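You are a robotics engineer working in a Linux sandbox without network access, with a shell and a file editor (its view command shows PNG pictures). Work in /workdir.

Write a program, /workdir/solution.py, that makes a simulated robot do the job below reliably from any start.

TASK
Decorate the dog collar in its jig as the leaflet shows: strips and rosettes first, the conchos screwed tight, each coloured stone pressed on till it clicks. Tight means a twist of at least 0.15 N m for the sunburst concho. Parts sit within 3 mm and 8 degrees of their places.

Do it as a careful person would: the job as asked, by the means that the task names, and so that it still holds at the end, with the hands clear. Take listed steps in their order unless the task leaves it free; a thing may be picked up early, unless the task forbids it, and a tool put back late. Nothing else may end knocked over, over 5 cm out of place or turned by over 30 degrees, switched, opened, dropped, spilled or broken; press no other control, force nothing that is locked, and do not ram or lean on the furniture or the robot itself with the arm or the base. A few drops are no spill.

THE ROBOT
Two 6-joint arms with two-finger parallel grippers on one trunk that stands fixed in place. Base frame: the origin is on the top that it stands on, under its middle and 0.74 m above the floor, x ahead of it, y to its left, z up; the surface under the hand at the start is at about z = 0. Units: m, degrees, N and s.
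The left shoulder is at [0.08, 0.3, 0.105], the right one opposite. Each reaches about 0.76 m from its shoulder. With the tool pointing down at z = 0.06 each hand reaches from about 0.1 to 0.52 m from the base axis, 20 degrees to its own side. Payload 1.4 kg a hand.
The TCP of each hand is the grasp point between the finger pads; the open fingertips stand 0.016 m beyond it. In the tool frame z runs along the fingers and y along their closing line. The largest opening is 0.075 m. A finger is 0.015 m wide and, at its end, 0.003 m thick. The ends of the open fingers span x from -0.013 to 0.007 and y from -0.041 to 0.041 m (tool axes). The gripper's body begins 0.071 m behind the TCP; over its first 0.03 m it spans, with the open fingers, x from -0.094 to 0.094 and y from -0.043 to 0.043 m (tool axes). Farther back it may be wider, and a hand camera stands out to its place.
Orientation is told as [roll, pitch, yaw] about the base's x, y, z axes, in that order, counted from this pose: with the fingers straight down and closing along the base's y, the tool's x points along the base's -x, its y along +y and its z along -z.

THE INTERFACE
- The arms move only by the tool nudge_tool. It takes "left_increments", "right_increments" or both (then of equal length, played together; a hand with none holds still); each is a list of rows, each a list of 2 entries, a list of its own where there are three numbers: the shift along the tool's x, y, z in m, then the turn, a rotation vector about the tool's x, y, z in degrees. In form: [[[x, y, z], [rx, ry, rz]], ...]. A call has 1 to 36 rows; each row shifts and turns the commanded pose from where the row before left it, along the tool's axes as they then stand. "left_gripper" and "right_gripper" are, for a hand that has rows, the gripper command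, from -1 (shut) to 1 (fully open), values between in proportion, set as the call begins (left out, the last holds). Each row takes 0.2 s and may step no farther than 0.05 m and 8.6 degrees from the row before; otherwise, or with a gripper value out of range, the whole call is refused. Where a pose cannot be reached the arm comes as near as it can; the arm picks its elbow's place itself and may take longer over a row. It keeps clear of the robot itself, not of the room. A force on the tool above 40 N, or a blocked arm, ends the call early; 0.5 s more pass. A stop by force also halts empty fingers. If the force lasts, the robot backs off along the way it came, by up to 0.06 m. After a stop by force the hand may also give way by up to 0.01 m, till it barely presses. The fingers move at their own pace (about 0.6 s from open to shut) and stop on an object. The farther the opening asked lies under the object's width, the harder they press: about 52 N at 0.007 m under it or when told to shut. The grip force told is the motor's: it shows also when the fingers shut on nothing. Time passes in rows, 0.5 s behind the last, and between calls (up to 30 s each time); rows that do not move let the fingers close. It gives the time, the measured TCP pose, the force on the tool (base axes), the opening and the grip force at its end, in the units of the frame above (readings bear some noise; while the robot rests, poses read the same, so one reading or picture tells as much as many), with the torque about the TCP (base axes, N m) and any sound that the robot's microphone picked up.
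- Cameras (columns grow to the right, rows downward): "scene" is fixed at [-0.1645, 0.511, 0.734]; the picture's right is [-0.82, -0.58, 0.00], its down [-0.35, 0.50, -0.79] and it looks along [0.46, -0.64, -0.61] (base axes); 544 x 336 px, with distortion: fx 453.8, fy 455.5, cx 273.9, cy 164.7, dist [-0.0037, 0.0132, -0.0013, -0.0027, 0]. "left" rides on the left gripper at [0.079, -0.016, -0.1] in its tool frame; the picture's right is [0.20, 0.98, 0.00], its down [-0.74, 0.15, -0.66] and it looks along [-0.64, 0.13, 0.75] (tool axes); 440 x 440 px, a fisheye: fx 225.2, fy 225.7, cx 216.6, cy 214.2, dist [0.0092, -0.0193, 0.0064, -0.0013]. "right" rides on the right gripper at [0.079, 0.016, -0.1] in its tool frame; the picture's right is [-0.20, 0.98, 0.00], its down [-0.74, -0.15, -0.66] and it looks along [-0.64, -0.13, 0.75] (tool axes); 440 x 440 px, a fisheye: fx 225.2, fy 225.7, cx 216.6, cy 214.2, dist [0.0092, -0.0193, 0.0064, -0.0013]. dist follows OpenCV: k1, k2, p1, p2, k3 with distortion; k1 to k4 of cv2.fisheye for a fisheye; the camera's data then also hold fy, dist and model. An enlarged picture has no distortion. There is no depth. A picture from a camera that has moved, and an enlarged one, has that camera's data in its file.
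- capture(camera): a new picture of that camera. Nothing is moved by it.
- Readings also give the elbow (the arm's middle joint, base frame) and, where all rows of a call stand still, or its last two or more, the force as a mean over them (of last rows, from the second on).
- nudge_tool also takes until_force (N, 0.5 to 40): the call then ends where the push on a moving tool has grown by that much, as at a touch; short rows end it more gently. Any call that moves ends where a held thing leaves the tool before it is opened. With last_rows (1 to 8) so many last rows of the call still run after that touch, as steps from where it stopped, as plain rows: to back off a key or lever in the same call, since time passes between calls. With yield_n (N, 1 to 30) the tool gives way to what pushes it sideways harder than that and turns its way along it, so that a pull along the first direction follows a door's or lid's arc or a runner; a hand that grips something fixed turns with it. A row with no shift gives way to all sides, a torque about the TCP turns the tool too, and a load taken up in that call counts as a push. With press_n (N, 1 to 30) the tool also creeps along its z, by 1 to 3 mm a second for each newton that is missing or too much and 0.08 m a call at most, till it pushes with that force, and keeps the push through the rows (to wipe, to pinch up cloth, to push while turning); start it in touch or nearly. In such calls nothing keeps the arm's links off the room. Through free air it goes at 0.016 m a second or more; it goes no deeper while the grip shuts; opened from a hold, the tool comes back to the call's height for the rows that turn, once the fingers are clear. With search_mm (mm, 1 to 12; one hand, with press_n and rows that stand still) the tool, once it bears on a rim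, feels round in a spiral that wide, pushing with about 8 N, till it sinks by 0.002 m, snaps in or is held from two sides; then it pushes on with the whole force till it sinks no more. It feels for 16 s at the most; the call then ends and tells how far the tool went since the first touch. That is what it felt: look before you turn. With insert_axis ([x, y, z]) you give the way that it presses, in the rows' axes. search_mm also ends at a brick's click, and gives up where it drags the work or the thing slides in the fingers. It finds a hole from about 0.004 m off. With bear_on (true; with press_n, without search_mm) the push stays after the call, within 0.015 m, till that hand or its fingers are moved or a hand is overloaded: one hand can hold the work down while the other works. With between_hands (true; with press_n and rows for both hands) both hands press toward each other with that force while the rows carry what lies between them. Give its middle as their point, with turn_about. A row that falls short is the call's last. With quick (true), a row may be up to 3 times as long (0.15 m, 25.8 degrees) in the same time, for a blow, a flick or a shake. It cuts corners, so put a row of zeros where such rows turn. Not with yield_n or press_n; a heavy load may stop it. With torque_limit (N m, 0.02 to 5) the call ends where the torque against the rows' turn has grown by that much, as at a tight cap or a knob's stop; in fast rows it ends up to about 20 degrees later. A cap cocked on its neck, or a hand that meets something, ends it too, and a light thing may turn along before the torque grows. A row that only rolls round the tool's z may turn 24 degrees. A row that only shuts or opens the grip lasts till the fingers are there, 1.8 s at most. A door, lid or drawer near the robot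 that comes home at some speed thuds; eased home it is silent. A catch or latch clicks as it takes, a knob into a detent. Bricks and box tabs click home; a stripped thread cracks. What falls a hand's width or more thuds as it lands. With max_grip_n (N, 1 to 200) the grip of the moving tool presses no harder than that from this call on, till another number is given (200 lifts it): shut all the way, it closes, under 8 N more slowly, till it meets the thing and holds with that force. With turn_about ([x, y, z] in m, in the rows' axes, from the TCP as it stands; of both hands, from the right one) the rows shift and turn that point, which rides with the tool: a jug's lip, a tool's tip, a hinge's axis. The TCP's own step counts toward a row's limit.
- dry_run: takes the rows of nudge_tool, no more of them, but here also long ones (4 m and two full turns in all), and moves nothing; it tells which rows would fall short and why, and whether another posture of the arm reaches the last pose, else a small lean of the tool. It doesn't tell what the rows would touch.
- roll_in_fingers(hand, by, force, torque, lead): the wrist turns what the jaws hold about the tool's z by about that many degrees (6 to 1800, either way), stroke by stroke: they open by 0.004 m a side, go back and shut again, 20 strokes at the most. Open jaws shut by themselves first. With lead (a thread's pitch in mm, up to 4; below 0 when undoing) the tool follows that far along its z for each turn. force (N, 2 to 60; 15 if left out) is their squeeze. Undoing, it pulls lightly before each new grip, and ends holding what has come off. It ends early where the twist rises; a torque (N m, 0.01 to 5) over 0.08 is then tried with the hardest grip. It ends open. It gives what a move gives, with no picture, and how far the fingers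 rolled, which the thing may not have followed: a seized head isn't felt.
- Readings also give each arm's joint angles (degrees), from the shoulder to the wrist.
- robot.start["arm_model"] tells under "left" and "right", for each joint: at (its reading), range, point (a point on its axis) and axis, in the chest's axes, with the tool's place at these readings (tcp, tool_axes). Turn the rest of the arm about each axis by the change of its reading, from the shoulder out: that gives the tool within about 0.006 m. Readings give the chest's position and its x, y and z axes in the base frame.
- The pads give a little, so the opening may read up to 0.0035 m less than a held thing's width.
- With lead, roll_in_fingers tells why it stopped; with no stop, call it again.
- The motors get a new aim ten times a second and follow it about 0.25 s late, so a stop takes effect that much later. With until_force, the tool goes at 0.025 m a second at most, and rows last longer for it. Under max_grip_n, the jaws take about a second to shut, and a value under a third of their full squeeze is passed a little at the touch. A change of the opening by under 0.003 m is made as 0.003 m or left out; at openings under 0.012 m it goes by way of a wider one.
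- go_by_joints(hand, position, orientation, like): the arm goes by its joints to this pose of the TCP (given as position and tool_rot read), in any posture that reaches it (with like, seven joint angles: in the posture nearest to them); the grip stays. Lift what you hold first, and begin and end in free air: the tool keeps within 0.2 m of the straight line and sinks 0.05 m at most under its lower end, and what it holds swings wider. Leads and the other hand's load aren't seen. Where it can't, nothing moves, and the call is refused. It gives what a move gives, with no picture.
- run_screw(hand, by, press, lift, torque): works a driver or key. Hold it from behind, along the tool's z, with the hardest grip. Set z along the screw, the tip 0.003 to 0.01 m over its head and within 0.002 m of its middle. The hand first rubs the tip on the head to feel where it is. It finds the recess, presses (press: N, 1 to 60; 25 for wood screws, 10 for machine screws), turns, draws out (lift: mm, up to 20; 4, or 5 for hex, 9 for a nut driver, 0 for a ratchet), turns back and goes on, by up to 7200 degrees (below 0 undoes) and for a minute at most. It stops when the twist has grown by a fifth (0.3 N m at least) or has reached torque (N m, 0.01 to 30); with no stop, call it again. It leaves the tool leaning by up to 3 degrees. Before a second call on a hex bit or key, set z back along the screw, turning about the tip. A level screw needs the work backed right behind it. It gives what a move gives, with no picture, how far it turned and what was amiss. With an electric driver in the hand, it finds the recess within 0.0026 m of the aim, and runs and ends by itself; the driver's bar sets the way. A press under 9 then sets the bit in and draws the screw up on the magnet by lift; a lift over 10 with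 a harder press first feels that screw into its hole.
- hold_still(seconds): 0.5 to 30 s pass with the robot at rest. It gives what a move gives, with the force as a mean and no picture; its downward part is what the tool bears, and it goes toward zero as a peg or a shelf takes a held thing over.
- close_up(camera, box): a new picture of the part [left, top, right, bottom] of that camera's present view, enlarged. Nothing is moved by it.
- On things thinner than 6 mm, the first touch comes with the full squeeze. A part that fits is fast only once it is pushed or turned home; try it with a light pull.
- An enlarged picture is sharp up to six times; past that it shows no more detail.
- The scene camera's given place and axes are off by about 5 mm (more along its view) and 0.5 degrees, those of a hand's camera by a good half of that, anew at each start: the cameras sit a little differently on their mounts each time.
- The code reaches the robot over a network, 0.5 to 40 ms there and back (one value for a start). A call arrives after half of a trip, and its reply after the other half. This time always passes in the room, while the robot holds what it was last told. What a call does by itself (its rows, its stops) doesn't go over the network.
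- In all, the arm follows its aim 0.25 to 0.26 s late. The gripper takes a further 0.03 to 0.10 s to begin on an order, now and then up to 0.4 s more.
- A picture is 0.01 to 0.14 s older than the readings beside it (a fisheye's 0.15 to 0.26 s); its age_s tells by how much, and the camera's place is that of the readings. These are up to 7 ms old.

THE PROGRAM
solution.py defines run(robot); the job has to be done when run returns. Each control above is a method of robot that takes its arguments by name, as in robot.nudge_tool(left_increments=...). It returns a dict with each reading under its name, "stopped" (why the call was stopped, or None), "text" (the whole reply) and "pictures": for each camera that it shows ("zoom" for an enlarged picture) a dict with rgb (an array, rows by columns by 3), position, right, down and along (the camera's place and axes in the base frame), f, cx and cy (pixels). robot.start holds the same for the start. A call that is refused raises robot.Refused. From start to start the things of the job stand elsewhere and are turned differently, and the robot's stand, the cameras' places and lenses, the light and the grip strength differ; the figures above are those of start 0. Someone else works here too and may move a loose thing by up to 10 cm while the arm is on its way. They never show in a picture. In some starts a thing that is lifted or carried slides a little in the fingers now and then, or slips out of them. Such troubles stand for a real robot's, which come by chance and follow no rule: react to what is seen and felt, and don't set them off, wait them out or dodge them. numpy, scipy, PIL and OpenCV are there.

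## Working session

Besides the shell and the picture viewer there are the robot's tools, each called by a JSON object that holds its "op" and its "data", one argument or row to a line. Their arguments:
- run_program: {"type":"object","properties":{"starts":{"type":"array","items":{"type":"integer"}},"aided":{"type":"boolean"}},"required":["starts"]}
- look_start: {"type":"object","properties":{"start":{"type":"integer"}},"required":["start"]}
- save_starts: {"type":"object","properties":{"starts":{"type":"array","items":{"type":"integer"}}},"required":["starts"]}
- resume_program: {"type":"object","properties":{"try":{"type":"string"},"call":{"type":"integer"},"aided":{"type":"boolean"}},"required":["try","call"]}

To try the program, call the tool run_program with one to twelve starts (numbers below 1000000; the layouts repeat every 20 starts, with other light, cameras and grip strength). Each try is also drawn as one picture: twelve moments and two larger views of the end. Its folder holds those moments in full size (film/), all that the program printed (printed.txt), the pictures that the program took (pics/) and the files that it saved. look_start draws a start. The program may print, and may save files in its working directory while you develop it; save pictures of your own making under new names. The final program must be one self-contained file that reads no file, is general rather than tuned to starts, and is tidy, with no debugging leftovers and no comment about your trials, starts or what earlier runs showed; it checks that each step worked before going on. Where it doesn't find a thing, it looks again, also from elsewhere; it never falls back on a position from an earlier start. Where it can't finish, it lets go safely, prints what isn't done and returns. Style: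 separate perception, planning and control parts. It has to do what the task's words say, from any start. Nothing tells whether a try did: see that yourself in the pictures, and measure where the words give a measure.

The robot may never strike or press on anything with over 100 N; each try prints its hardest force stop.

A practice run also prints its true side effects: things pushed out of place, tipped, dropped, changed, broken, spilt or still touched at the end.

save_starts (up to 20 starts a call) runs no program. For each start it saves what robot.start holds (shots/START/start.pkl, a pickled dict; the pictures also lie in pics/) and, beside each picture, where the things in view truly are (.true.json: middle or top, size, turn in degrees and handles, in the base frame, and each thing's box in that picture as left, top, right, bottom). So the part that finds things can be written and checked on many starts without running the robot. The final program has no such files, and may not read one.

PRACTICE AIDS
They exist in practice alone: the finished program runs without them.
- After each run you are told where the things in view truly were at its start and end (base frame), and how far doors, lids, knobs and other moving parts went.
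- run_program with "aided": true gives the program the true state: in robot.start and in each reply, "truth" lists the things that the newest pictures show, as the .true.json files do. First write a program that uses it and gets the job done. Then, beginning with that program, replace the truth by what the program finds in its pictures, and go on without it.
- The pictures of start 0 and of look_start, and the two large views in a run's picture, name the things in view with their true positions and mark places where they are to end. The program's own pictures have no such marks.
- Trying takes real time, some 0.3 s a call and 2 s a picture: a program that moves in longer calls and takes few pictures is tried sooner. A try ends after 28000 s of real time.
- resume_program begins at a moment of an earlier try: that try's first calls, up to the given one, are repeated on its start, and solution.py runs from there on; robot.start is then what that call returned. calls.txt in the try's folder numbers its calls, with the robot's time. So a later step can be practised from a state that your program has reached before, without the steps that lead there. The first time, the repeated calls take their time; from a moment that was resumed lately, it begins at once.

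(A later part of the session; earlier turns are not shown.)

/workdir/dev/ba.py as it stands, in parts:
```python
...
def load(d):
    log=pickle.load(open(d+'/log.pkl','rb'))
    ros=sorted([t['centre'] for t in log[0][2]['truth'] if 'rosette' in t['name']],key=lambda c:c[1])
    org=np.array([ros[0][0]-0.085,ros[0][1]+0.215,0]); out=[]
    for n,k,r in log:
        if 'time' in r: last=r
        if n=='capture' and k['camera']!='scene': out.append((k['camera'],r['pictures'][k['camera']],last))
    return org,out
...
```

View /workdir/pics/m1.png

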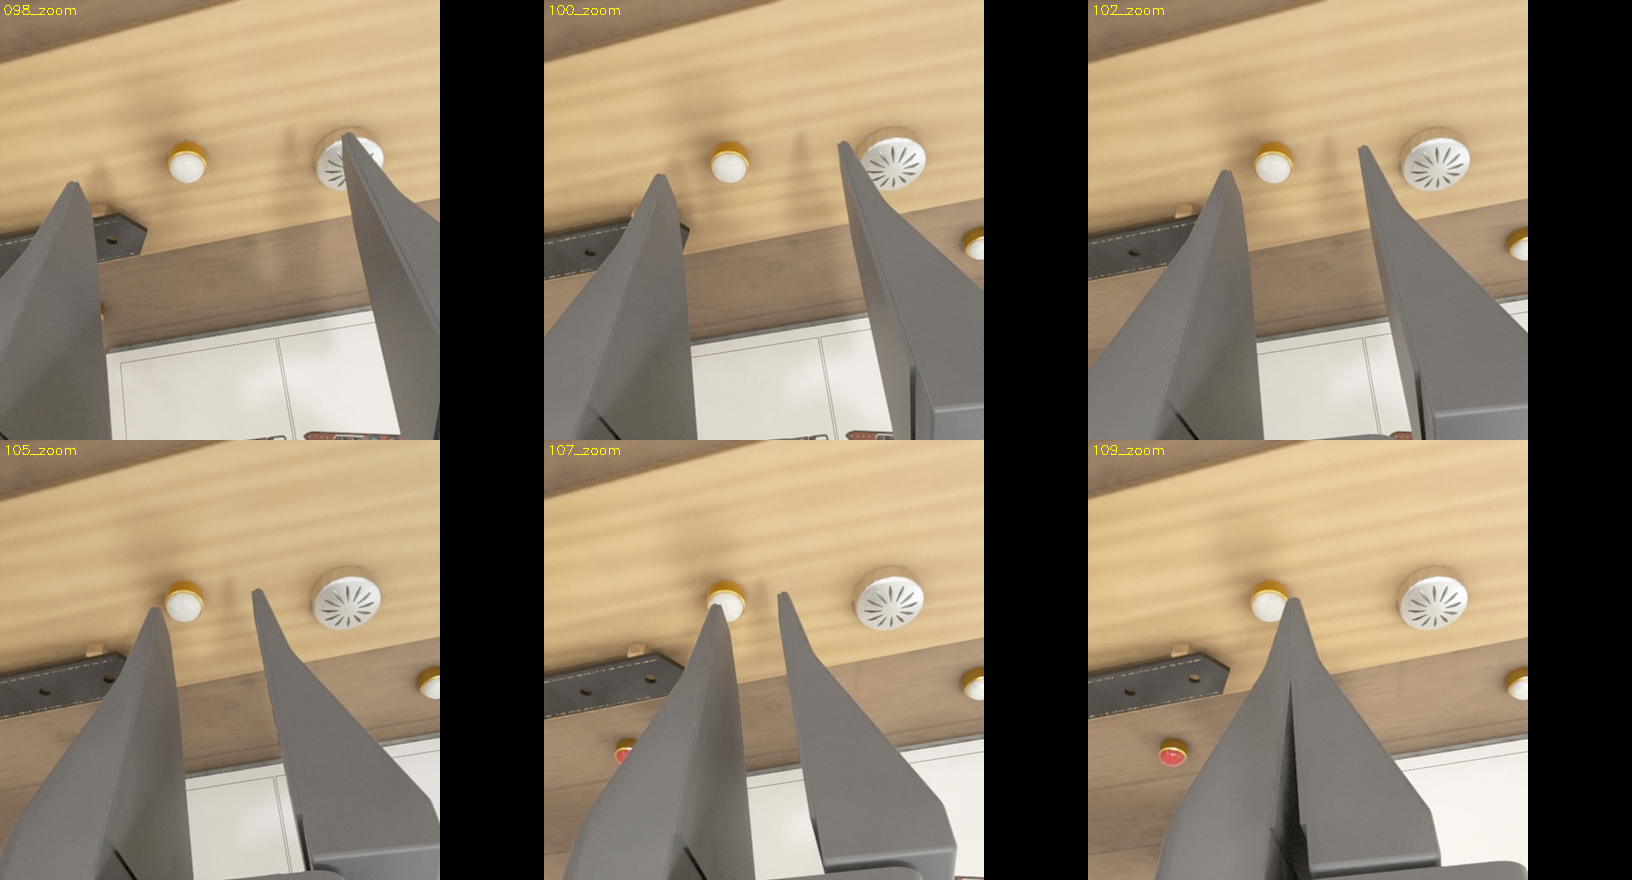

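```bash
mkdir -p /workdir/src; cd /workdir; cat > src/a_base.py <<'E'
"""Decorates the dog collar in its jig: strips, rosettes, conchos, stones.

The file has five parts: geometry, the shapes of the things, perception, planning and
control. All poses are 4 x 4 matrices in the bench frame, whose origin lies on the table
under the collar's middle post, with y along the collar toward the buckle and z up.
"""
from dataclasses import dataclass, field

import cv2
import numpy as np
from scipy.ndimage import gaussian_filter1d
from scipy.spatial.transform import Rotation

# ======================================================================================
# Geometry
# ======================================================================================

MM = 0.001
DEG = np.pi / 180
UP = np.array([0.0, 0.0, 1.0])
TOOL_DOWN = np.diag([-1.0, 1.0, -1.0])
HANDS = ("right", "left")


def unit(vectors):
    vectors = np.asarray(vectors, float)
    return vectors / np.maximum(np.linalg.norm(vectors, axis=-1, keepdims=True), 1e-12)


def rotation(vector):
    return cv2.Rodrigues(np.asarray(vector, float))[0]


def rotation_vector(matrix):
    return Rotation.from_matrix(matrix).as_rotvec()


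def pose(position=(0, 0, 0), axes=np.eye(3)):
    result = np.eye(4)
    result[:3, :3], result[:3, 3] = axes, position
    return result


def inverse(frame):
    return pose(-frame[:3, :3].T @ frame[:3, 3], frame[:3, :3].T)


def apply(frame, points):
    return np.asarray(points) @ frame[:3, :3].T + frame[:3, 3]


def shifted(frame, shift):
    return pose(shift) @ frame


def motion(twist, pivot):
    """The rigid motion that turns by twist[3:] about the pivot and shifts by twist[:3]."""
    turn = rotation(twist[3:])
    return pose(pivot + twist[:3] - turn @ pivot, turn)


def twist_of(frame, pivot):
    return np.r_[apply(frame, pivot) - pivot, rotation_vector(frame[:3, :3])]


def difference(goal, frame):
    return twist_of(goal @ inverse(frame), frame[:3, 3])


def angle_between(a, b):
    return float(np.arccos(np.clip(unit(a) @ unit(b), -1, 1)))


def turn_onto(a, b):
    """The smallest rotation that brings direction a to direction b."""
    axis = np.cross(a, b)
    if np.linalg.norm(axis) < 1e-9:
        axis = np.cross(a, [0.6, 0.8, 0.01])
    return rotation(unit(axis) * angle_between(a, b))


def yaw_of(frame):
    return float(np.arctan2(frame[1, 0], frame[0, 0]))


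def wrapped(angle, period=2 * np.pi):
    return (angle + period / 2) % period - period / 2


def circle(radius, height, count, phase=0.0):
    angles = phase + np.arange(count) * 2 * np.pi / count
    return np.c_[radius * np.cos(angles), radius * np.sin(angles), np.full(count, height)]


def spread(shift, turn):
    """A diagonal covariance of a twist from its standard deviations."""
    return np.diag(np.r_[np.broadcast_to(shift, 3), np.broadcast_to(turn, 3)] ** 2)


class Chain:
    """The forward and inverse kinematics of one arm, as its readings tell them."""

    JOINTS = [0, 1, 3, 4, 5, 6]

    def __init__(self, start, hand):
        model = start["arm_model"][hand]
        chest = np.array([0.0, 0.0, start["chest position"][2]])
        self.rest = np.array(model["at"])[self.JOINTS] * DEG
        self.limits = np.array(model["range"])[self.JOINTS] * DEG
        self.points = np.array(model["point"])[self.JOINTS] + chest
        self.axes = unit(np.array(model["axis"])[self.JOINTS])
        left, _, right = np.linalg.svd(np.array(model["tool_axes"]).T)
        self.tool = pose(model["tcp"] + chest, left @ right)

    def solve(self, joints):
        """The tool's pose, and the axis and a point on the axis of each joint."""
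        turn, shift = np.eye(3), np.zeros(3)
        axes, points = np.empty((6, 3)), np.empty((6, 3))
        for i, angle in enumerate(joints - self.rest):
            axes[i], points[i] = turn @ self.axes[i], turn @ self.points[i] + shift
            turn = turn @ rotation(self.axes[i] * angle)
            shift = points[i] - turn @ self.points[i]
        return pose(shift, turn) @ self.tool, axes, points

    def forward(self, joints):
        return self.solve(joints)[0]

    def jacobian(self, joints):
        tool, axes, points = self.solve(joints)
        return np.vstack([np.cross(axes, tool[:3, 3] - points).T, axes.T])

    def guess(self, goal):
        """An elbow-up posture that faces the goal."""
        reach = goal[:2, 3] - self.points[0, :2]
        heading = np.arctan2(reach[1], reach[0])
        roll = wrapped(yaw_of(goal @ pose(axes=TOOL_DOWN)) - heading)
        signs = np.sign(self.axes[:, 2])
        return np.array([heading * signs[0], 0.5, 1.6, 1.0, np.pi / 2, roll * signs[5]])

    def backward(self, goal, joints=None):
        """The joint angles that reach the goal, or None; the limits are not checked."""
        joints = np.array(self.guess(goal) if joints is None else joints)
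        for _ in range(25):
            tool, axes, points = self.solve(joints)
            error = np.r_[goal[:3, 3] - tool[:3, 3],
                          cv2.Rodrigues(goal[:3, :3] @ tool[:3, :3].T)[0].ravel()]
            if np.abs(error).max() < 2e-5:
                return joints
            jacobian = np.vstack([np.cross(axes, tool[:3, 3] - points).T, axes.T])
            step = np.linalg.solve(jacobian.T @ jacobian + 1e-6 * np.eye(6), jacobian.T @ error)
            joints += step * min(1.0, 0.5 / np.abs(step).max())
        return None

    def margin(self, joints):
        """How far the posture keeps from the nearest joint limit."""
        return min((joints - self.limits[:, 0]).min(), (self.limits[:, 1] - joints).min())
E
cat > dev/harness.py <<'E'

# ---- dev harness
import pickle as _pickle, time as _time, traceback as _tb
class Rec:
    def __init__(s,robot):
        s.robot=robot; s.log=[('start',{},robot.start)]; s.Refused=robot.Refused; s.start=robot.start; s.n=0; s.truth=robot.start.get('truth')
    def __getattr__(s,n):
        def f(**k):
            r=getattr(s.robot,n)(**k); s.n+=1
            if r.get('truth') is not None: s.truth=r['truth']
            s.log.append((n,k,r)); return r
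        return f
    def note(s,name,**k): s.log.append(('note',name,k))
    def save(s,name='log.pkl'): _pickle.dump(s.log,open(name,'wb'))
np.set_printoptions(suppress=True,linewidth=200,precision=2)
def run(robot):
    global REC
    REC=Rec(robot)
    try: main(REC)
    except Exception: print(_tb.format_exc())
    finally: REC.save()
E
cat > dev/e1.py <<'E'
def main(r):
    ros=sorted([t['centre'] for t in r.start['truth'] if 'rosette' in t['name']],key=lambda c:c[1])
    org=np.array([ros[0][0]-0.085,ros[0][1]+0.215,0])
    rng=np.random.default_rng(0)
    for h,sg in (('right',-1),('left',1)):
        ch=Chain(r.start,h); st={}
        def rpy(R): return Rotation.from_matrix(R@TOOL_DOWN).as_euler('xyz',degrees=True).tolist()
        def home(T):
            r.go_by_joints(hand=h,position=T[:3,3].tolist(),orientation=rpy(T[:3,:3])); st['T']=T; st['q']=ch.backward(T)
        def path(Q,tag,**kw):
            rows=[]
            for q in Q:
                T=ch.forward(q); d=inverse(st['T'])@T; rows.append([d[:3,3].tolist(),(rotation_vector(d[:3,:3])/DEG).tolist()]); st['T']=T; st['q']=q
            o=r.nudge_tool(**{h+'_increments':rows},**kw); r.note(tag,h=h,q=st['q'].copy(),o=o); return o
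        T=pose(org+[0.05,sg*0.04,0.09],TOOL_DOWN); home(T); q0=st['q']
        for op in (0.075,0.056,0.038,0.026,0.016,0.0):
            path([q0]*5,'open',**{h+'_gripper':op/0.0375-1})
            p=r.capture(camera=h)['pictures'][h]
            A=np.array([p['right'],p['down'],p['along']]); o=r.log[-2][2]['o']
            Tt=pose(o[h+'_position'],Rotation.from_euler('xyz',o[h+'_tool_rot'],degrees=True).as_matrix()@TOOL_DOWN)
            for s in ((-1,1) if op>0.02 else (0,)):
                c=A@(apply(Tt,[0,s*op/2,0.003])-p['position']); rr=np.hypot(*c[:2]); u=np.array([p['cx'],p['cy']])+p['f']*np.arctan2(rr,c[2])*c[:2]/rr
                r.close_up(camera=h,box=[u[0]-40,u[1]-40,u[0]+40,u[1]+40])
        for k in range(24):
            dq=rng.choice([-1,1],6)*rng.uniform(1.5,3,6)*DEG
            qa=st['q']; qb=q0+dq
            path([qa+(qb-qa)*t for t in np.linspace(0,1,6)[1:]]+[qb]*3,'lag')
        qa=st['q']; path([qa+(q0-qa)*t for t in np.linspace(0,1,6)[1:]],'lag')
        for amp in (1.3,1.0,0.8):
          for k in range(8):
            qb=q0+rng.uniform(-1,1,6)*DEG; db=np.array([.35,.65,.6,.65,.6,.5])*DEG*[1,1,-1,1,1,1]
            Q=[qb]
            for i,a in enumerate(np.linspace(amp*1.3,0.4,16)): Q+=[qb+db*a*(-1)**i]*2
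            path(Q+[qb]*3,'dither%.1f'%amp)
        home(pose(org+[0.05,sg*0.04,0.12],TOOL_DOWN))
        home(pose([0.38,sg*0.32,0.14],TOOL_DOWN))
E
cat src/a_base.py dev/e1.py dev/harness.py > solution.py; python3 -c "
import solution as s,pickle,numpy as np
st=pickle.load(open('shots/0/start.pkl','rb'))
for h in s.HANDS:
    c=s.Chain(st,h)
    for yaw in (0,1,-1):
        q=c.backward(s.pose([0.3,0,0.05],s.rotation([0,0,yaw])@s.TOOL_DOWN)); print(q/s.DEG,c.guess(s.pose([0.3,0,0.05],s.rotation([0,0,yaw])@s.TOOL_DOWN))/s.DEG)
"
```

```text
[46.56 32.93 79.04 68.03 90.01 46.56] [51.34 28.65 91.67 57.3  90.   51.34]
[51.95 36.53 73.27 70.2  90.   -5.35] [51.34 28.65 91.67 57.3  90.   -5.96]
[ 44.89  23.79  92.79  63.42  90.01 102.18] [ 51.34  28.65  91.67  57.3   90.   108.64]
[46.57 32.91 79.08 68.01 90.   46.56] [51.34 28.65 91.67 57.3  90.   51.34]
[ 44.92  23.78  92.82  63.4   90.   102.21] [ 51.34  28.65  91.67  57.3   90.   108.64]
[51.95 36.54 73.27 70.19 90.   -5.35] [51.34 28.65 91.67 57.3  90.   -5.96]
```

{"op": "run_program", "data": {
  "starts": [24,31,28,22,33,35],
  "aided": true
}}

```text
start 24: the program ran to its end; ended at 506 s after 148 calls; force stops 0; side effects: none; picture: runs/009_start24/film.png
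truly, at the start (base frame, m): leather overlay strip middle [0.397, 0.115, 0.018], turned -90.0 degrees; leather overlay strip middle [0.354, -0.151, 0.01], turned -97.0 degrees; leather rosette middle [0.325, 0.025, 0.018], turned -90.0 degrees; leather rosette middle [0.325, -0.265, 0.018], turned -90.0 degrees; leather rosette middle [0.325, 0.145, 0.018], turned -90.0 degrees; sunburst concho middle [0.275, 0.232, 0.005], turned 3.0 degrees; sunburst concho middle [0.455, -0.256, 0.005], turned -155.0 degrees; sunburst concho middle [0.451, -0.32, 0.005], turned -149.0 degrees; stone stud middle [0.36, -0.055, 0.014], turned 130.0 degrees; stone stud middle [0.444, 0.07, 0.006], turned 74.0 degrees; stone stud middle [0.451, 0.032, 0.006], turned -84.0 degrees; stone stud middle [0.434, -0.136, 0.006], turned -174.0 degrees; stone stud middle [0.343, 0.239, 0.006], turned -106.0 degrees; stone stud middle [0.152, -0.105, 0.006], turned -76.0 degrees; knurled pommel nut middle [0.365, 0.355, 0.011], turned 90.0 degrees; leather handle ring middle [0.29, 0.375, 0.007], turned -90.0 degrees
truly, at the end (base frame, m): leather overlay strip middle [0.397, 0.115, 0.018], turned -90.0 degrees; leather overlay strip middle [0.354, -0.151, 0.01], turned -97.0 degrees; leather rosette middle [0.325, 0.025, 0.018], turned -90.0 degrees; leather rosette middle [0.325, -0.265, 0.018], turned -90.0 degrees; leather rosette middle [0.325, 0.145, 0.018], turned -90.0 degrees; sunburst concho middle [0.275, 0.232, 0.005], turned 3.0 degrees; sunburst concho middle [0.455, -0.256, 0.005], turned -155.0 degrees; sunburst concho middle [0.451, -0.32, 0.005], turned -149.0 degrees; stone stud middle [0.36, -0.055, 0.014], turned 130.0 degrees; stone stud middle [0.444, 0.07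, 0.006], turned 74.0 degrees; stone stud middle [0.451, 0.032, 0.006], turned -84.0 degrees; stone stud middle [0.434, -0.136, 0.006], turned -174.0 degrees; stone stud middle [0.343, 0.239, 0.006], turned -106.0 degrees; stone stud middle [0.152, -0.105, 0.006], turned -76.0 degrees; knurled pommel nut middle [0.365, 0.355, 0.011], turned 90.0 degrees; leather handle ring middle [0.29, 0.375, 0.007], turned -90.0 degrees

start 31: the program ran to its end; ended at 508 s after 148 calls; force stops 0; side effects: none; picture: runs/009_start31/film.png
truly, at the start (base frame, m): leather overlay strip middle [0.335, 0.165, 0.018], turned -90.0 degrees; leather overlay strip middle [0.335, -0.185, 0.018], turned -90.0 degrees; leather rosette middle [0.275, 0.075, 0.018], turned -90.0 degrees; leather rosette middle [0.275, -0.215, 0.018], turned -90.0 degrees; leather rosette middle [0.275, 0.195, 0.018], turned -90.0 degrees; sunburst concho middle [0.329, 0.057, 0.013], turned -19.0 degrees; sunburst concho middle [0.257, -0.349, 0.005], turned 88.0 degrees; sunburst concho middle [0.323, -0.044, 0.013], turned -93.0 degrees; stone stud middle [0.309, -0.324, 0.006], turned -66.0 degrees; stone stud middle [0.401, -0.196, 0.006], turned -164.0 degrees; stone stud middle [0.395, -0.002, 0.006], turned -179.0 degrees; stone stud middle [0.307, -0.109, 0.014], turned 4.0 degrees; stone stud middle [0.33, -0.283, 0.006], turned 6.0 degrees; stone stud middle [0.247, 0.242, 0.006], turned -12.0 degrees; knurled pommel nut middle [0.315, 0.405, 0.011], turned 90.0 degrees; steel butt ring middle [0.32, 0.48, 0.005], turned -90.0 degrees
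truly, at the end (base frame, m): leather overlay strip middle [0.335, 0.165, 0.018], turned -90.0 degrees; leather overlay strip middle [0.335, -0.185, 0.018], turned -90.0 degrees; leather rosette middle [0.275, 0.075, 0.018], turned -90.0 degrees; leather rosette middle [0.275, -0.215, 0.018], turned -90.0 degrees; leather rosette middle [0.275, 0.195, 0.018], turned -90.0 degrees; sunburst concho middle [0.329, 0.057, 0.013], turned -19.0 degrees; sunburst concho middle [0.257, -0.349, 0.005], turned 88.0 degrees; sunburst concho middle [0.323, -0.044, 0.013], turned -93.0 degrees; stone stud middle [0.309, -0.324, 0.006], turned -66.0 degrees; stone stud middle [0.401, -0.196, 0.006], turned -164.0 degrees; stone stud middle [0.395, -0.002, 0.006], turned -179.0 degrees; stone stud middle [0.307, -0.109, 0.014], turned 4.0 degrees; stone stud middle [0.33, -0.283, 0.006], turned 6.0 degrees; stone stud middle [0.247, 0.242, 0.006], turned -12.0 degrees; knurled pommel nut middle [0.315, 0.405, 0.011], turned 90.0 degrees; steel butt ring middle [0.32, 0.48, 0.005], turned -90.0 degrees

start 28: the program ran to its end; ended at 505 s after 148 calls; force stops 0; side effects: none; picture: runs/009_start28/film.png
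truly, at the start (base frame, m): leather overlay strip middle [0.337, 0.062, 0.018], turned -86.0 degrees; leather overlay strip middle [0.337, -0.283, 0.018], turned -87.0 degrees; leather rosette middle [0.275, -0.025, 0.018], turned -90.0 degrees; leather rosette middle [0.275, -0.315, 0.018], turned -90.0 degrees; leather rosette middle [0.275, 0.095, 0.018], turned -90.0 degrees; sunburst concho middle [0.137, 0.187, 0.005], turned -102.0 degrees; sunburst concho middle [0.398, -0.281, 0.005], turned 53.0 degrees; sunburst concho middle [0.295, -0.43, 0.005], turned -9.0 degrees; stone stud middle [0.407, -0.067, 0.006], turned 59.0 degrees; stone stud middle [0.392, -0.126, 0.006], turned -86.0 degrees; stone stud middle [0.296, -0.188, 0.014], turned 171.0 degrees; stone stud middle [0.315, -0.11, 0.014], turned -177.0 degrees; stone stud middle [0.404, 0.016, 0.006], turned -138.0 degrees; stone stud middle [0.236, -0.118, 0.006], turned 113.0 degrees; knurled pommel nut middle [0.315, 0.305, 0.011], turned 90.0 degrees; steel butt ring middle [0.32, 0.38, 0.005], turned -90.0 degrees
truly, at the end (base frame, m): leather overlay strip middle [0.337, 0.062, 0.018], turned -86.0 degrees; leather overlay strip middle [0.337, -0.283, 0.018], turned -87.0 degrees; leather rosette middle [0.275, -0.025, 0.018], turned -90.0 degrees; leather rosette middle [0.275, -0.315, 0.018], turned -90.0 degrees; leather rosette middle [0.275, 0.095, 0.018], turned -90.0 degrees; sunburst concho middle [0.137, 0.187, 0.005], turned -102.0 degrees; sunburst concho middle [0.398, -0.281, 0.005], turned 53.0 degrees; sunburst concho middle [0.295, -0.43, 0.005], turned -9.0 degrees; stone stud middle [0.407, -0.067, 0.006], turned 59.0 degrees; stone stud middle [0.392, -0.126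, 0.006], turned -86.0 degrees; stone stud middle [0.296, -0.188, 0.014], turned 171.0 degrees; stone stud middle [0.315, -0.11, 0.014], turned -177.0 degrees; stone stud middle [0.404, 0.016, 0.006], turned -138.0 degrees; stone stud middle [0.236, -0.118, 0.006], turned 113.0 degrees; knurled pommel nut middle [0.315, 0.305, 0.011], turned 90.0 degrees; steel butt ring middle [0.32, 0.38, 0.005], turned -90.0 degrees

start 22: the program ran to its end; ended at 503 s after 148 calls; force stops 0; side effects: none; picture: runs/009_start22/film.png
truly, at the start (base frame, m): leather overlay strip middle [0.383, 0.051, 0.014], turned -82.0 degrees; leather overlay strip middle [0.379, -0.234, 0.018], turned -83.0 degrees; leather rosette middle [0.325, 0.025, 0.018], turned -90.0 degrees; leather rosette middle [0.325, -0.265, 0.018], turned -90.0 degrees; leather rosette middle [0.325, 0.145, 0.018], turned -90.0 degrees; sunburst concho middle [0.333, 0.258, 0.005], turned -148.0 degrees; sunburst concho middle [0.341, -0.075, 0.013], turned -30.0 degrees; sunburst concho middle [0.336, -0.14, 0.013], turned -87.0 degrees; stone stud middle [0.289, -0.219, 0.006], turned 2.0 degrees; stone stud middle [0.36, -0.031, 0.014], turned -167.0 degrees; stone stud middle [0.453, 0.016, 0.006], turned -134.0 degrees; stone stud middle [0.46, 0.156, 0.006], turned 47.0 degrees; stone stud middle [0.445, -0.225, 0.006], turned -60.0 degrees; stone stud middle [0.344, -0.339, 0.006], turned 151.0 degrees; knurled pommel nut middle [0.365, 0.355, 0.011], turned 90.0 degrees; leather handle ring middle [0.29, 0.375, 0.007], turned -90.0 degrees
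truly, at the end (base frame, m): leather overlay strip middle [0.383, 0.051, 0.014], turned -82.0 degrees; leather overlay strip middle [0.379, -0.234, 0.018], turned -83.0 degrees; leather rosette middle [0.325, 0.025, 0.018], turned -90.0 degrees; leather rosette middle [0.325, -0.265, 0.018], turned -90.0 degrees; leather rosette middle [0.325, 0.145, 0.018], turned -90.0 degrees; sunburst concho middle [0.333, 0.258, 0.005], turned -148.0 degrees; sunburst concho middle [0.341, -0.075, 0.013], turned -30.0 degrees; sunburst concho middle [0.336, -0.14, 0.013], turned -87.0 degrees; stone stud middle [0.289, -0.219, 0.006], turned 2.0 degrees; stone stud middle [0.386, -0.07, 0.014], turned -167.0 degrees; stone stud middle [0.453, 0.016, 0.006], turned -134.0 degrees; stone stud middle [0.46, 0.156, 0.006], turned 47.0 degrees; stone stud middle [0.445, -0.225, 0.006], turned -60.0 degrees; stone stud middle [0.344, -0.339, 0.006], turned 151.0 degrees; knurled pommel nut middle [0.365, 0.355, 0.011], turned 90.0 degrees; leather handle ring middle [0.29, 0.375, 0.007], turned -90.0 degrees

start 33: the program ran to its end; ended at 503 s after 148 calls; force stops 0; side effects: none; picture: runs/009_start33/film.png
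truly, at the start (base frame, m): leather overlay strip middle [0.339, 0.157, 0.018], turned -93.0 degrees; leather overlay strip middle [0.339, -0.187, 0.018], turned -84.0 degrees; leather rosette middle [0.275, 0.075, 0.018], turned -90.0 degrees; leather rosette middle [0.275, -0.215, 0.018], turned -90.0 degrees; leather rosette middle [0.275, 0.195, 0.018], turned -90.0 degrees; sunburst concho middle [0.326, 0.304, 0.005], turned -75.0 degrees; sunburst concho middle [0.398, -0.156, 0.005], turned -14.0 degrees; sunburst concho middle [0.247, -0.044, 0.012], turned -47.0 degrees; stone stud middle [0.391, 0.166, 0.006], turned 57.0 degrees; stone stud middle [0.268, 0.289, 0.006], turned 144.0 degrees; stone stud middle [0.409, 0.042, 0.006], turned -10.0 degrees; stone stud middle [0.238, 0.143, 0.006], turned 21.0 degrees; stone stud middle [0.4, -0.27, 0.006], turned 126.0 degrees; stone stud middle [0.303, -0.092, 0.014], turned -70.0 degrees; knurled pommel nut middle [0.315, 0.405, 0.011], turned 90.0 degrees; steel butt ring middle [0.32, 0.48, 0.005], turned -90.0 degrees
truly, at the end (base frame, m): leather overlay strip middle [0.339, 0.157, 0.018], turned -93.0 degrees; leather overlay strip middle [0.339, -0.187, 0.018], turned -84.0 degrees; leather rosette middle [0.275, 0.075, 0.018], turned -90.0 degrees; leather rosette middle [0.275, -0.215, 0.018], turned -90.0 degrees; leather rosette middle [0.275, 0.195, 0.018], turned -90.0 degrees; sunburst concho middle [0.326, 0.304, 0.005], turned -75.0 degrees; sunburst concho middle [0.398, -0.156, 0.005], turned -14.0 degrees; sunburst concho middle [0.247, -0.044, 0.012], turned -47.0 degrees; stone stud middle [0.391, 0.166, 0.006], turned 57.0 degrees; stone stud middle [0.268, 0.289, 0.006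], turned 144.0 degrees; stone stud middle [0.409, 0.042, 0.006], turned -10.0 degrees; stone stud middle [0.238, 0.143, 0.006], turned 21.0 degrees; stone stud middle [0.4, -0.27, 0.006], turned 126.0 degrees; stone stud middle [0.303, -0.092, 0.014], turned -70.0 degrees; knurled pommel nut middle [0.315, 0.405, 0.011], turned 90.0 degrees; steel butt ring middle [0.32, 0.48, 0.005], turned -90.0 degrees

start 35: the program ran to its end; ended at 506 s after 148 calls; force stops 0; side effects: none; picture: runs/009_start35/film.png
truly, at the start (base frame, m): leather overlay strip middle [0.375, 0.214, 0.018], turned -91.0 degrees; leather overlay strip middle [0.381, -0.129, 0.018], turned -90.0 degrees; leather rosette middle [0.325, 0.125, 0.018], turned -90.0 degrees; leather rosette middle [0.325, -0.165, 0.018], turned -90.0 degrees; leather rosette middle [0.325, 0.245, 0.018], turned -90.0 degrees; sunburst concho middle [0.28, 0.351, 0.005], turned 31.0 degrees; sunburst concho middle [0.314, -0.058, 0.013], turned -127.0 degrees; sunburst concho middle [0.163, -0.213, 0.005], turned 45.0 degrees; stone stud middle [0.404, -0.026, 0.014], turned -50.0 degrees; stone stud middle [0.461, -0.094, 0.006], turned 18.0 degrees; stone stud middle [0.369, -0.213, 0.01], turned -149.0 degrees; stone stud middle [0.459, -0.026, 0.006], turned -59.0 degrees; stone stud middle [0.465, 0.075, 0.006], turned 99.0 degrees; stone stud middle [0.458, -0.188, 0.006], turned 5.0 degrees; knurled pommel nut middle [0.365, 0.455, 0.011], turned 90.0 degrees; leather handle ring middle [0.29, 0.475, 0.007], turned -90.0 degrees
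truly, at the end (base frame, m): leather overlay strip middle [0.375, 0.214, 0.018], turned -91.0 degrees; leather overlay strip middle [0.381, -0.129, 0.018], turned -90.0 degrees; leather rosette middle [0.325, 0.125, 0.018], turned -90.0 degrees; leather rosette middle [0.325, -0.165, 0.018], turned -90.0 degrees; leather rosette middle [0.325, 0.245, 0.018], turned -90.0 degrees; sunburst concho middle [0.28, 0.351, 0.005], turned 31.0 degrees; sunburst concho middle [0.314, -0.058, 0.013], turned -127.0 degrees; sunburst concho middle [0.163, -0.213, 0.005], turned 45.0 degrees; stone stud middle [0.404, -0.026, 0.014], turned -50.0 degrees; stone stud middle [0.461, -0.094, 0.006], turned 18.0 degrees; stone stud middle [0.369, -0.213, 0.01], turned -149.0 degrees; stone stud middle [0.459, -0.026, 0.006], turned -59.0 degrees; stone stud middle [0.465, 0.075, 0.006], turned 99.0 degrees; stone stud middle [0.458, -0.188, 0.006], turned 5.0 degrees; knurled pommel nut middle [0.365, 0.455, 0.011], turned 90.0 degrees; leather handle ring middle [0.29, 0.475, 0.007], turned -90.0 degrees
```

```bash
cd /workdir; cat > dev/an1.py <<'E'
import sys,pickle; sys.path.insert(0,'src')
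from a_base import *
np.set_printoptions(suppress=True,linewidth=200,precision=2)
for s in (24,31,28,22,33,35):
  log=pickle.load(open('runs/009_start%d/log.pkl'%s,'rb'))
  for h in HANDS:
    ch=Chain(log[0][2],h); D={}; T={}; prev=None; S=[]; EP={}
    for n,k,r in log:
        if n!='note' or r['h']!=h: continue
        o=r['o']; Tt=pose(o[h+'_position'],Rotation.from_euler('xyz',o[h+'_tool_rot'],degrees=True).as_matrix()@TOOL_DOWN)
        q=ch.backward(Tt,r['q']); D.setdefault(k,[]).append(r['q']-q); T.setdefault(k,[]).append(ch.jacobian(q).T@np.r_[o.get(h+'_mean force',o[h+'_force']),o[h+'_ft_torque']])
        EP.setdefault(k,[]).append(difference(ch.forward(r['q']),Tt))
        if k=='lag': S.append((r['q']-prev))
        prev=r['q']
    d=np.array(D['lag']);t=np.array(T['lag']);S=np.array(S)
    print(s,h[0],'K',np.array([np.polyfit(d[:,i],t[:,i],1)[0] for i in range(6)]).round(1),end=' ')
    out=[]
    for i in range(6):
        up=d[S[:,i]>2.5*DEG,i]/DEG; dn=d[S[:,i]<-2.5*DEG,i]/DEG; out.append([(up.mean()-dn.mean())/2,(up.mean()+dn.mean())/2,np.r_[up-up.mean(),dn-dn.mean()].std()])
    out=np.array(out).T; print('db',out[0],'bias',out[1],'sd',out[2])
    if s in (24,33):
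      for k in D:
        if 'dith' in k: print('    ',k,np.mean(D[k],0)/DEG,np.std(D[k],0)/DEG,np.mean(EP[k],0)[:3]/MM,np.std(EP[k],0)[:3]/MM)
print(o['text'])
E
python3 dev/an1.py
```

```text
24 r K [-18.5  -5.3 -46.6  -8.1  -1.5  -0.1] db [0.24 0.73 0.41 0.66 0.52 0.45] bias [ 0.14 -0.15 -0.14  0.09  0.    0.08] sd [0.12 0.19 0.23 0.12 0.11 0.16]
     dither1.3 [ 0.16 -0.31  0.05  0.02  0.1   0.23] [0.08 0.1  0.13 0.09 0.07 0.12] [-0.6   0.45  1.31] [0.48 0.33 0.7 ]
     dither1.0 [ 0.32 -0.39  0.05  0.01  0.05  0.18] [0.03 0.13 0.16 0.12 0.05 0.07] [-1.2   1.19  1.78] [0.41 0.3  0.6 ]
     dither0.8 [ 0.37 -0.35  0.05  0.05  0.06  0.28] [0.07 0.11 0.08 0.08 0.07 0.13] [-1.55  1.35  1.57] [0.31 0.31 0.74]
24 l K [-11.4  -7.2 -37.6  -2.5  -2.   -2.9] db [0.28 0.88 0.66 0.7  0.5  0.39] bias [ 0.05 -0.01 -0.24  0.13  0.02  0.06] sd [0.08 0.17 0.37 0.28 0.09 0.11]
     dither1.3 [ 0.09 -0.13 -0.16 -0.02  0.01  0.06] [0.05 0.08 0.2  0.16 0.05 0.14] [ 0.05 -1.02  1.44] [0.53 0.27 0.77]
     dither1.0 [ 0.08 -0.13 -0.1  -0.08 -0.    0.06] [0.04 0.11 0.21 0.13 0.08 0.1 ] [ 0.04 -0.95  1.18] [0.49 0.67 1.24]
     dither0.8 [ 0.09  0.   -0.11 -0.15 -0.    0.06] [0.09 0.15 0.16 0.15 0.06 0.11] [ 0.22 -1.22  0.35] [0.59 0.58 1.6 ]
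31 r K [-13.2  -6.7 -50.  -10.6  -1.5   0.3] db [0.28 0.75 0.35 0.55 0.68 0.31] bias [ 0.08  0.06 -0.23  0.09  0.05  0.06] sd [0.08 0.18 0.31 0.19 0.07 0.16]
31 l K [-15.6  -4.9 -53.   -2.6  -1.7  -3.7] db [0.33 0.77 0.4  0.73 0.55 0.5 ] bias [ 0.04  0.08 -0.35  0.04  0.05  0.1 ] sd [0.07 0.13 0.26 0.17 0.12 0.15]
28 r K [-18.2  -6.8 -37.7 -10.5  -2.4  -1.7] db [0.26 0.6  0.45 0.6  0.58 0.41] bias [-0.01 -0.22 -0.01  0.01  0.03  0.08] sd [0.13 0.16 0.28 0.16 0.09 0.19]
28 l K [-18.3   0.5 -38.1   2.3  -2.7  -5.9] db [0.27 0.92 0.5  0.46 0.65 0.42] bias [-0.03 -0.12 -0.07 -0.06 -0.02 -0.01] sd [0.07 0.24 0.18 0.17 0.15 0.13]
22 r K [-23.1  -9.1 -52.1 -10.2  -2.2  -0.2] db [0.32 0.82 0.47 0.57 0.63 0.38] bias [ 0.09 -0.2  -0.19  0.14  0.03  0.11] sd [0.11 0.19 0.18 0.21 0.1  0.12]
22 l K [-13.   -4.6 -21.5  -9.2  -1.4  -2.7] db [0.3  1.02 0.49 0.46 0.63 0.49] bias [-0.04  0.01  0.08  0.11  0.03 -0.03] sd [0.11 0.25 0.34 0.25 0.13 0.11]
33 r K [-20.4  -8.2 -38.6 -10.4  -1.6   0.6] db [0.27 0.66 0.39 0.67 0.59 0.43] bias [ 0.01 -0.03 -0.07  0.04 -0.05  0.05] sd [0.13 0.16 0.12 0.18 0.13 0.12]
     dither1.3 [ 0.03 -0.01 -0.1  -0.03 -0.09 -0.03] [0.07 0.06 0.07 0.08 0.07 0.08] [0.03 0.69 0.47] [0.37 0.41 0.34]
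     dither1.0 [ 0.11 -0.12 -0.04  0.01 -0.08  0.05] [0.07 0.09 0.12 0.12 0.09 0.08] [-0.56  0.62  0.8 ] [0.38 0.53 0.47]
     dither0.8 [ 0.21 -0.26  0.1  -0.09 -0.11  0.12] [0.07 0.1  0.13 0.14 0.08 0.11] [-1.21  0.95  0.95] [0.25 0.5  0.94]
33 l K [-16.1  -9.6 -45.8   2.7  -4.3  -2. ] db [0.3  0.82 0.54 0.55 0.57 0.4 ] bias [-0.   -0.07 -0.22  0.05  0.04 -0.  ] sd [0.12 0.16 0.28 0.16 0.11 0.11]
     dither1.3 [ 0.    0.06 -0.23  0.05  0.09 -0.04] [0.07 0.06 0.12 0.14 0.13 0.14] [ 0.73 -0.45  0.58] [0.66 0.25 0.51]
     dither1.0 [ 0.05 -0.12 -0.11  0.03  0.07  0.01] [0.04 0.13 0.18 0.11 0.1  0.1 ] [ 0.21 -0.36  1.04] [0.5  0.48 0.61]
     dither0.8 [ 0.13 -0.09  0.05 -0.04  0.1   0.17] [0.07 0.16 0.11 0.1  0.09 0.12] [-0.4  -0.29  0.18] [0.25 0.59 0.88]
35 r K [-29.    0.6 -38.2 -10.1  -2.8   3. ] db [0.22 0.83 0.51 0.59 0.56 0.39] bias [ 0.02 -0.04 -0.28  0.19 -0.03 -0.02] sd [0.09 0.17 0.25 0.15 0.1  0.15]
35 l K [-19.7  -5.3 -52.8  -2.4  -3.   -1.1] db [0.29 0.77 0.46 0.76 0.45 0.31] bias [-0.05 -0.13  0.04 -0.06  0.03 -0.01] sd [0.06 0.12 0.12 0.11 0.11 0.16]
time: 504.4
left_position: [0.2825, 0.0932, 0.084]
left_tool_rot: [1.5, 1.2, -1.7]
left_force: [-0.4, 0.5, -1.0]
left_mean force: [0.51, -0.53, 0.12]
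left_ft_torque: [-0.01, -0.02, 0.01]
left_opening: 0.0
left_gripper_force: 41.3
left_joint angles: [38.2, 16.8, 0.0, 94.9, 70.2, 90.5, 36.5]
left_elbow: [0.136, 0.24, 0.358]
right_position: [0.3811, -0.3205, 0.1396]
right_tool_rot: [-0.2, -0.2, -0.1]
right_force: [0.2, -0.2, -0.7]
right_mean force: [0.2, -0.11, 0.1]
right_ft_torque: [-0.03, 0.02, -0.02]
right_opening: 0.0
right_gripper_force: 40.7
right_joint angles: [-3.1, 20.9, 0.0, 76.4, 82.5, 90.2, -3.0]
right_elbow: [0.174, -0.3061, 0.3519]
left joints allow a turn about the tool's z of: [160.0, -80.0]
chest position: [-0.0001, -0.0001, 0.1053]
chest axes: [[1.0, 0.0, 0.0], [0.0, 1.0, 0.0], [0.0, 0.0, 1.0]]
```

```bash
cd /workdir; python3 - <<'E'
import pickle,cv2,numpy as np
log=pickle.load(open('runs/009_start31/log.pkl','rb'))
ims=[r['pictures']['zoom']['rgb'][:,:,::-1] for n,k,r in log if n=='close_up'][:10]
im=np.vstack([np.hstack([ims[i] for i in (0,1,4,5)]),np.hstack([ims[i] for i in (6,7,8,9)])])
cv2.imwrite('pics/m1.png',(255*(im/255.)**0.55).astype('uint8'))
E
```

```text
(no output)
```

View /workdir/pics/m1.png

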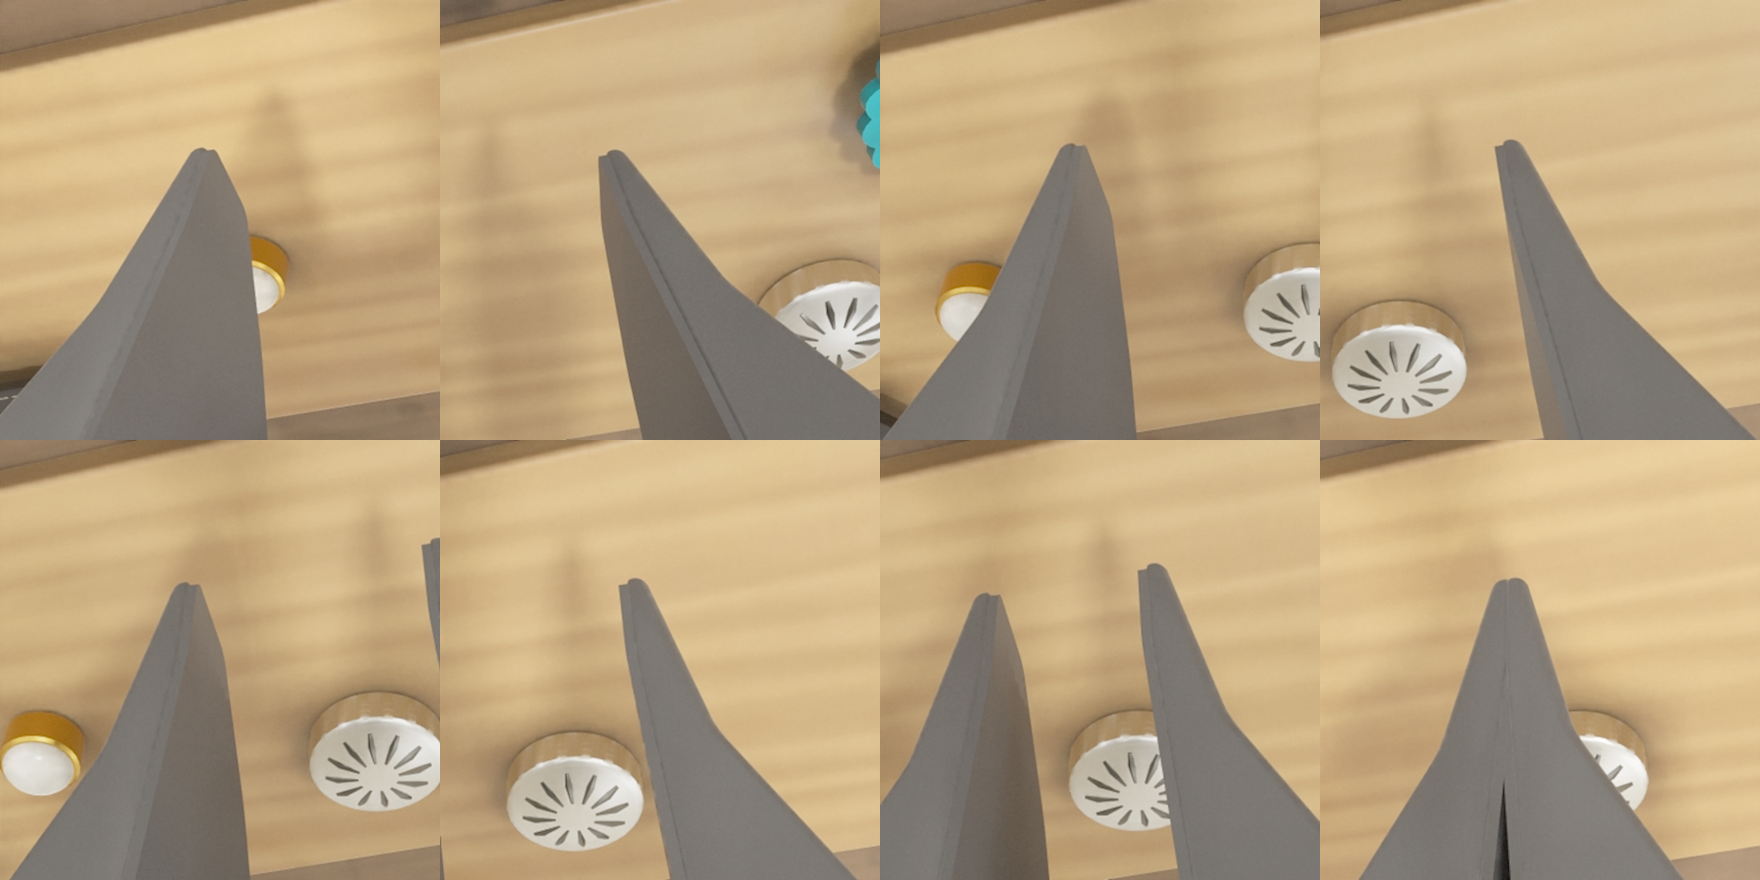

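```bash
cd /workdir; sed -i 's/^from scipy.spatial.transform import Rotation/from scipy.spatial import ConvexHull\nfrom scipy.spatial.transform import Rotation/' src/a_base.py
cat >> src/a_base.py <<'E'


class Hull:
    """A convex solid."""

    def __init__(self, corners):
        self.corners = np.asarray(corners, float)
        planes = np.unique(ConvexHull(self.corners).equations.round(7), axis=0)
        self.normals, self.offsets = planes[:, :3], planes[:, 3]

    def distance(self, points):
        """At most the distance of each point from the solid; below zero inside it."""
        return (points @ self.normals.T + self.offsets).max(axis=1)

    def hides(self, eye, points, margin=0.0):
        """Whether the solid, grown by the margin, lies between the eye and each point."""
        height = self.normals @ eye + self.offsets - margin
        rate = (points - eye) @ self.normals.T
        crossing = -height / np.where(np.abs(rate) < 1e-12, 1e-12, rate)
        enters = np.where(rate < 0, crossing, 0).max(axis=1)
        leaves = np.where(rate >= 0, crossing, 1).min(axis=1)
        return np.maximum(enters, 0) < np.minimum(leaves, 1)
E
cat > src/c_picture.py <<'E'


# ======================================================================================
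# Perception
# ======================================================================================

class Picture:
    """One picture and its lens. Points are given in the camera's frame."""

    def __init__(self, data):
        self.rgb = np.asarray(data["rgb"], np.float32)
        self.focal = np.array([data["f"], data.get("fy") or data["f"]])
        self.centre = np.array([data["cx"], data["cy"]])
        self.size = np.array(self.rgb.shape[1::-1])
        self.fisheye = data.get("model") == "fisheye"
        self.distortion = data.get("dist")
        self.stated_pose = pose(data["position"],
                                np.array([data["right"], data["down"], data["along"]]).T)

    def bend(self, angles):
        k, square = self.distortion, angles ** 2
        return angles * (1 + square * (k[0] + square * (k[1] + square * (k[2] + square * k[3]))))

    def project(self, points):
        plane, depth = points[..., :2], points[..., 2:]
        if self.fisheye:
            radius = np.maximum(np.linalg.norm(plane, axis=-1, keepdims=True), 1e-12)
            return self.centre + self.focal * plane / radius * self.bend(
                np.minimum(np.arctan2(radius, depth), 1.4))
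        plane = plane / np.maximum(depth, 1e-3)
        if self.distortion is not None:
            k1, k2, p1, p2, k3 = self.distortion
            square = np.minimum((plane ** 2).sum(-1, keepdims=True), 1.0)
            plane = (plane * (1 + square * (k1 + square * (k2 + square * k3)))
                     + 2 * plane * (plane @ [[p2], [p1]]) + square * [p2, p1])
        return self.centre + self.focal * plane

    def rays(self, pixels):
        plane = (np.asarray(pixels, float) - self.centre) / self.focal
        if not self.fisheye:
            return unit(np.concatenate([plane, np.ones_like(plane[..., :1])], -1))
        bent = np.linalg.norm(plane, axis=-1, keepdims=True)
        angles = 2 * bent - self.bend(bent)
        return np.concatenate([unit(plane) * np.sin(angles), np.cos(angles)], -1)

    def shows(self, pixels, border=3.0):
        inside = ((pixels > border) & (pixels < self.size - 1 - border)).all(-1)
        if self.fisheye:
            inside &= np.linalg.norm((pixels - self.centre) / self.focal, axis=-1) < 1.0
        return inside

    def sample(self, pixels, image=None):
        pixels = np.asarray(pixels, np.float32)
        grid = pixels.reshape(len(pixels), -1, 2)
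        values = cv2.remap(self.rgb if image is None else image, grid, None, cv2.INTER_LINEAR,
                           borderMode=cv2.BORDER_REPLICATE)
        return values.reshape(pixels.shape[:-1] + (-1,))

    def find_edges(self, pixels, normals, colours, reach):
        """Seeks along each normal for a fall of its colour: the offset and the steepness."""
        step, rim = 0.5, 6
        offsets = step * np.arange(-np.ceil(reach / step) - rim, np.ceil(reach / step) + rim + 1)
        lines = pixels[:, None] + offsets[:, None] * normals[:, None]
        aside = normals[:, None, ::-1] * [1.2, -1.2]
        profile = sum(self.sample(lines + side * aside) for side in (-1, 0, 1)) / 3
        fall = -gaussian_filter1d((profile * colours[:, None]).sum(-1), max(1.6, reach / 5),
                                  axis=1, order=1)[:, rim - 1:1 - rim] / step
        offsets = offsets[rim:-rim]
        before, here, after = fall[:, :-2], fall[:, 1:-1], fall[:, 2:]
        peaks = np.where((here >= before) & (here > after), np.maximum(here, 0), 0)
        best = (np.sqrt(peaks) * np.exp(-0.5 * (offsets / reach) ** 2)).argmax(1)
        at = np.arange(len(best)), best
        curvature = np.minimum(before[at] - 2 * here[at] + after[at], -1e-6)
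        fine = np.clip(0.5 * (before[at] - after[at]) / curvature, -1, 1)
        return offsets[best] + step * fine, peaks[at]
E
cat > dev/fing.py <<'E'
import sys,pickle
exec(open('src/a_base.py').read()+open('src/c_picture.py').read())
from scipy.optimize import least_squares
np.set_printoptions(suppress=True,linewidth=200,precision=2)
def toolpose(o,h): return pose(o[h+'_position'],Rotation.from_euler('xyz',o[h+'_tool_rot'],degrees=True).as_matrix()@TOOL_DOWN)
def nominal(h):
    s=1 if h=='right' else -1; r=unit([-0.2034*s,0.9791,0]); a=unit([-0.6428,-0.1335*s,0.7544]); d=unit(np.cross(a,r)); r=np.cross(d,a)
    return pose([0.0788,0.016*s,-0.1005],np.array([r,d,a]).T)
def load(d):
    log=pickle.load(open(d+'/log.pkl','rb')); out=[]
    for n,k,r in log:
        if n!='note' and 'time' in r: last=r
        if n=='close_up' and k['camera']!='scene': h=k['camera']; out.append((h,last[h+'_opening'],Picture(r['pictures']['zoom'])))
    return out
if __name__=='__main__':
    Z=load('runs/009_start31')
    obs={'A':[(0,-1,216,151),(1,1,158,157),(4,-1,206,146),(5,1,175,147),(6,-1,199,145),(7,1,178,146)],
     'F':[(0,-1,246,213),(1,1,162,218),(4,-1,232,218),(6,-1,224,220)],
     'K':[(0,-1,98,303),(1,1,283,277),(5,1,282,289),(6,-1,103,313),(7,1,278,293),(9,-1,121,310),(9,1,255,293)],
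     'T':[(0,-1,194,152),(1,1,183,153),(4,-1,183,148),(5,1,199,144),(6,-1,175,147),(7,1,204,143),(9,-1,175,145),(9,1,204,142)],
     'G':[(0,-1,267,439),(1,1,199,439),(4,-1,256,439),(6,-1,250,439)]}
    C=inverse(nominal('right'))
    for k,o in obs.items():
        f=lambda v: np.concatenate([Z[i][2].project(apply(C,[v[0]*MM,s*(Z[i][1]/2+v[1]*MM),v[2]*MM]))-[a,b] for i,s,a,b in o])
        r=least_squares(f,[0,0,10]); print(k,r.x,np.abs(r.fun).mean())
E
python3 dev/fing.py
```

```text
A [13.82 -3.11 -2.21] 7.565350491219346
F [ 5.89 -3.55 -3.8 ] 11.290789446372422
K [ 11.65   4.59 -22.8 ] 9.501021241298448
T [13.06  0.09 -0.96] 7.90282669361919
G [ -8.55  -3.9  -22.59] 12.124727900307562
```

```bash
cd /workdir; cat > dev/fing2.py <<'E'
exec(open('dev/fing.py').read().split("if __name__")[0])
Z=load('runs/009_start31')
obs={'A':[(0,-1,216,151),(1,1,158,157),(4,-1,206,146),(5,1,175,147),(6,-1,199,145),(7,1,178,146)],
 'F':[(0,-1,246,213),(1,1,162,218),(4,-1,232,218),(6,-1,224,220)],
 'K':[(0,-1,98,303),(1,1,283,277),(5,1,282,289),(6,-1,103,313),(7,1,278,293),(9,-1,121,310),(9,1,255,293)],
 'T':[(0,-1,194,152),(1,1,183,153),(4,-1,183,148),(5,1,199,144),(6,-1,175,147),(7,1,204,143),(9,-1,175,145),(9,1,204,142)]}
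def f(v):
    C=inverse(shifted(nominal('right'),v[:3]*MM)); V=v[3:].reshape(-1,3)
    return np.concatenate([Z[i][2].project(apply(C,[p[0]*MM,s*(Z[i][1]/2+p[1]*MM),p[2]*MM]))-[a,b] for p,o in zip(V,obs.values()) for i,s,a,b in o]+[[v[0]*3,(V[0,2]-16)*10]])
r=least_squares(f,np.r_[0,0,0,5,0,16,-5,0,16,5,5,0,5,3,16.]); print(r.x[:3],r.x[3:].reshape(-1,3),np.abs(r.fun).mean())
E
python3 dev/fing2.py
```

```text
[-0.    3.01  5.05] [[ 5.14 -0.45 16.  ]
 [-4.99 -0.44 15.71]
 [ 4.59  7.1  -9.58]
 [ 5.68  2.05 15.3 ]] 2.4638976141633764
```

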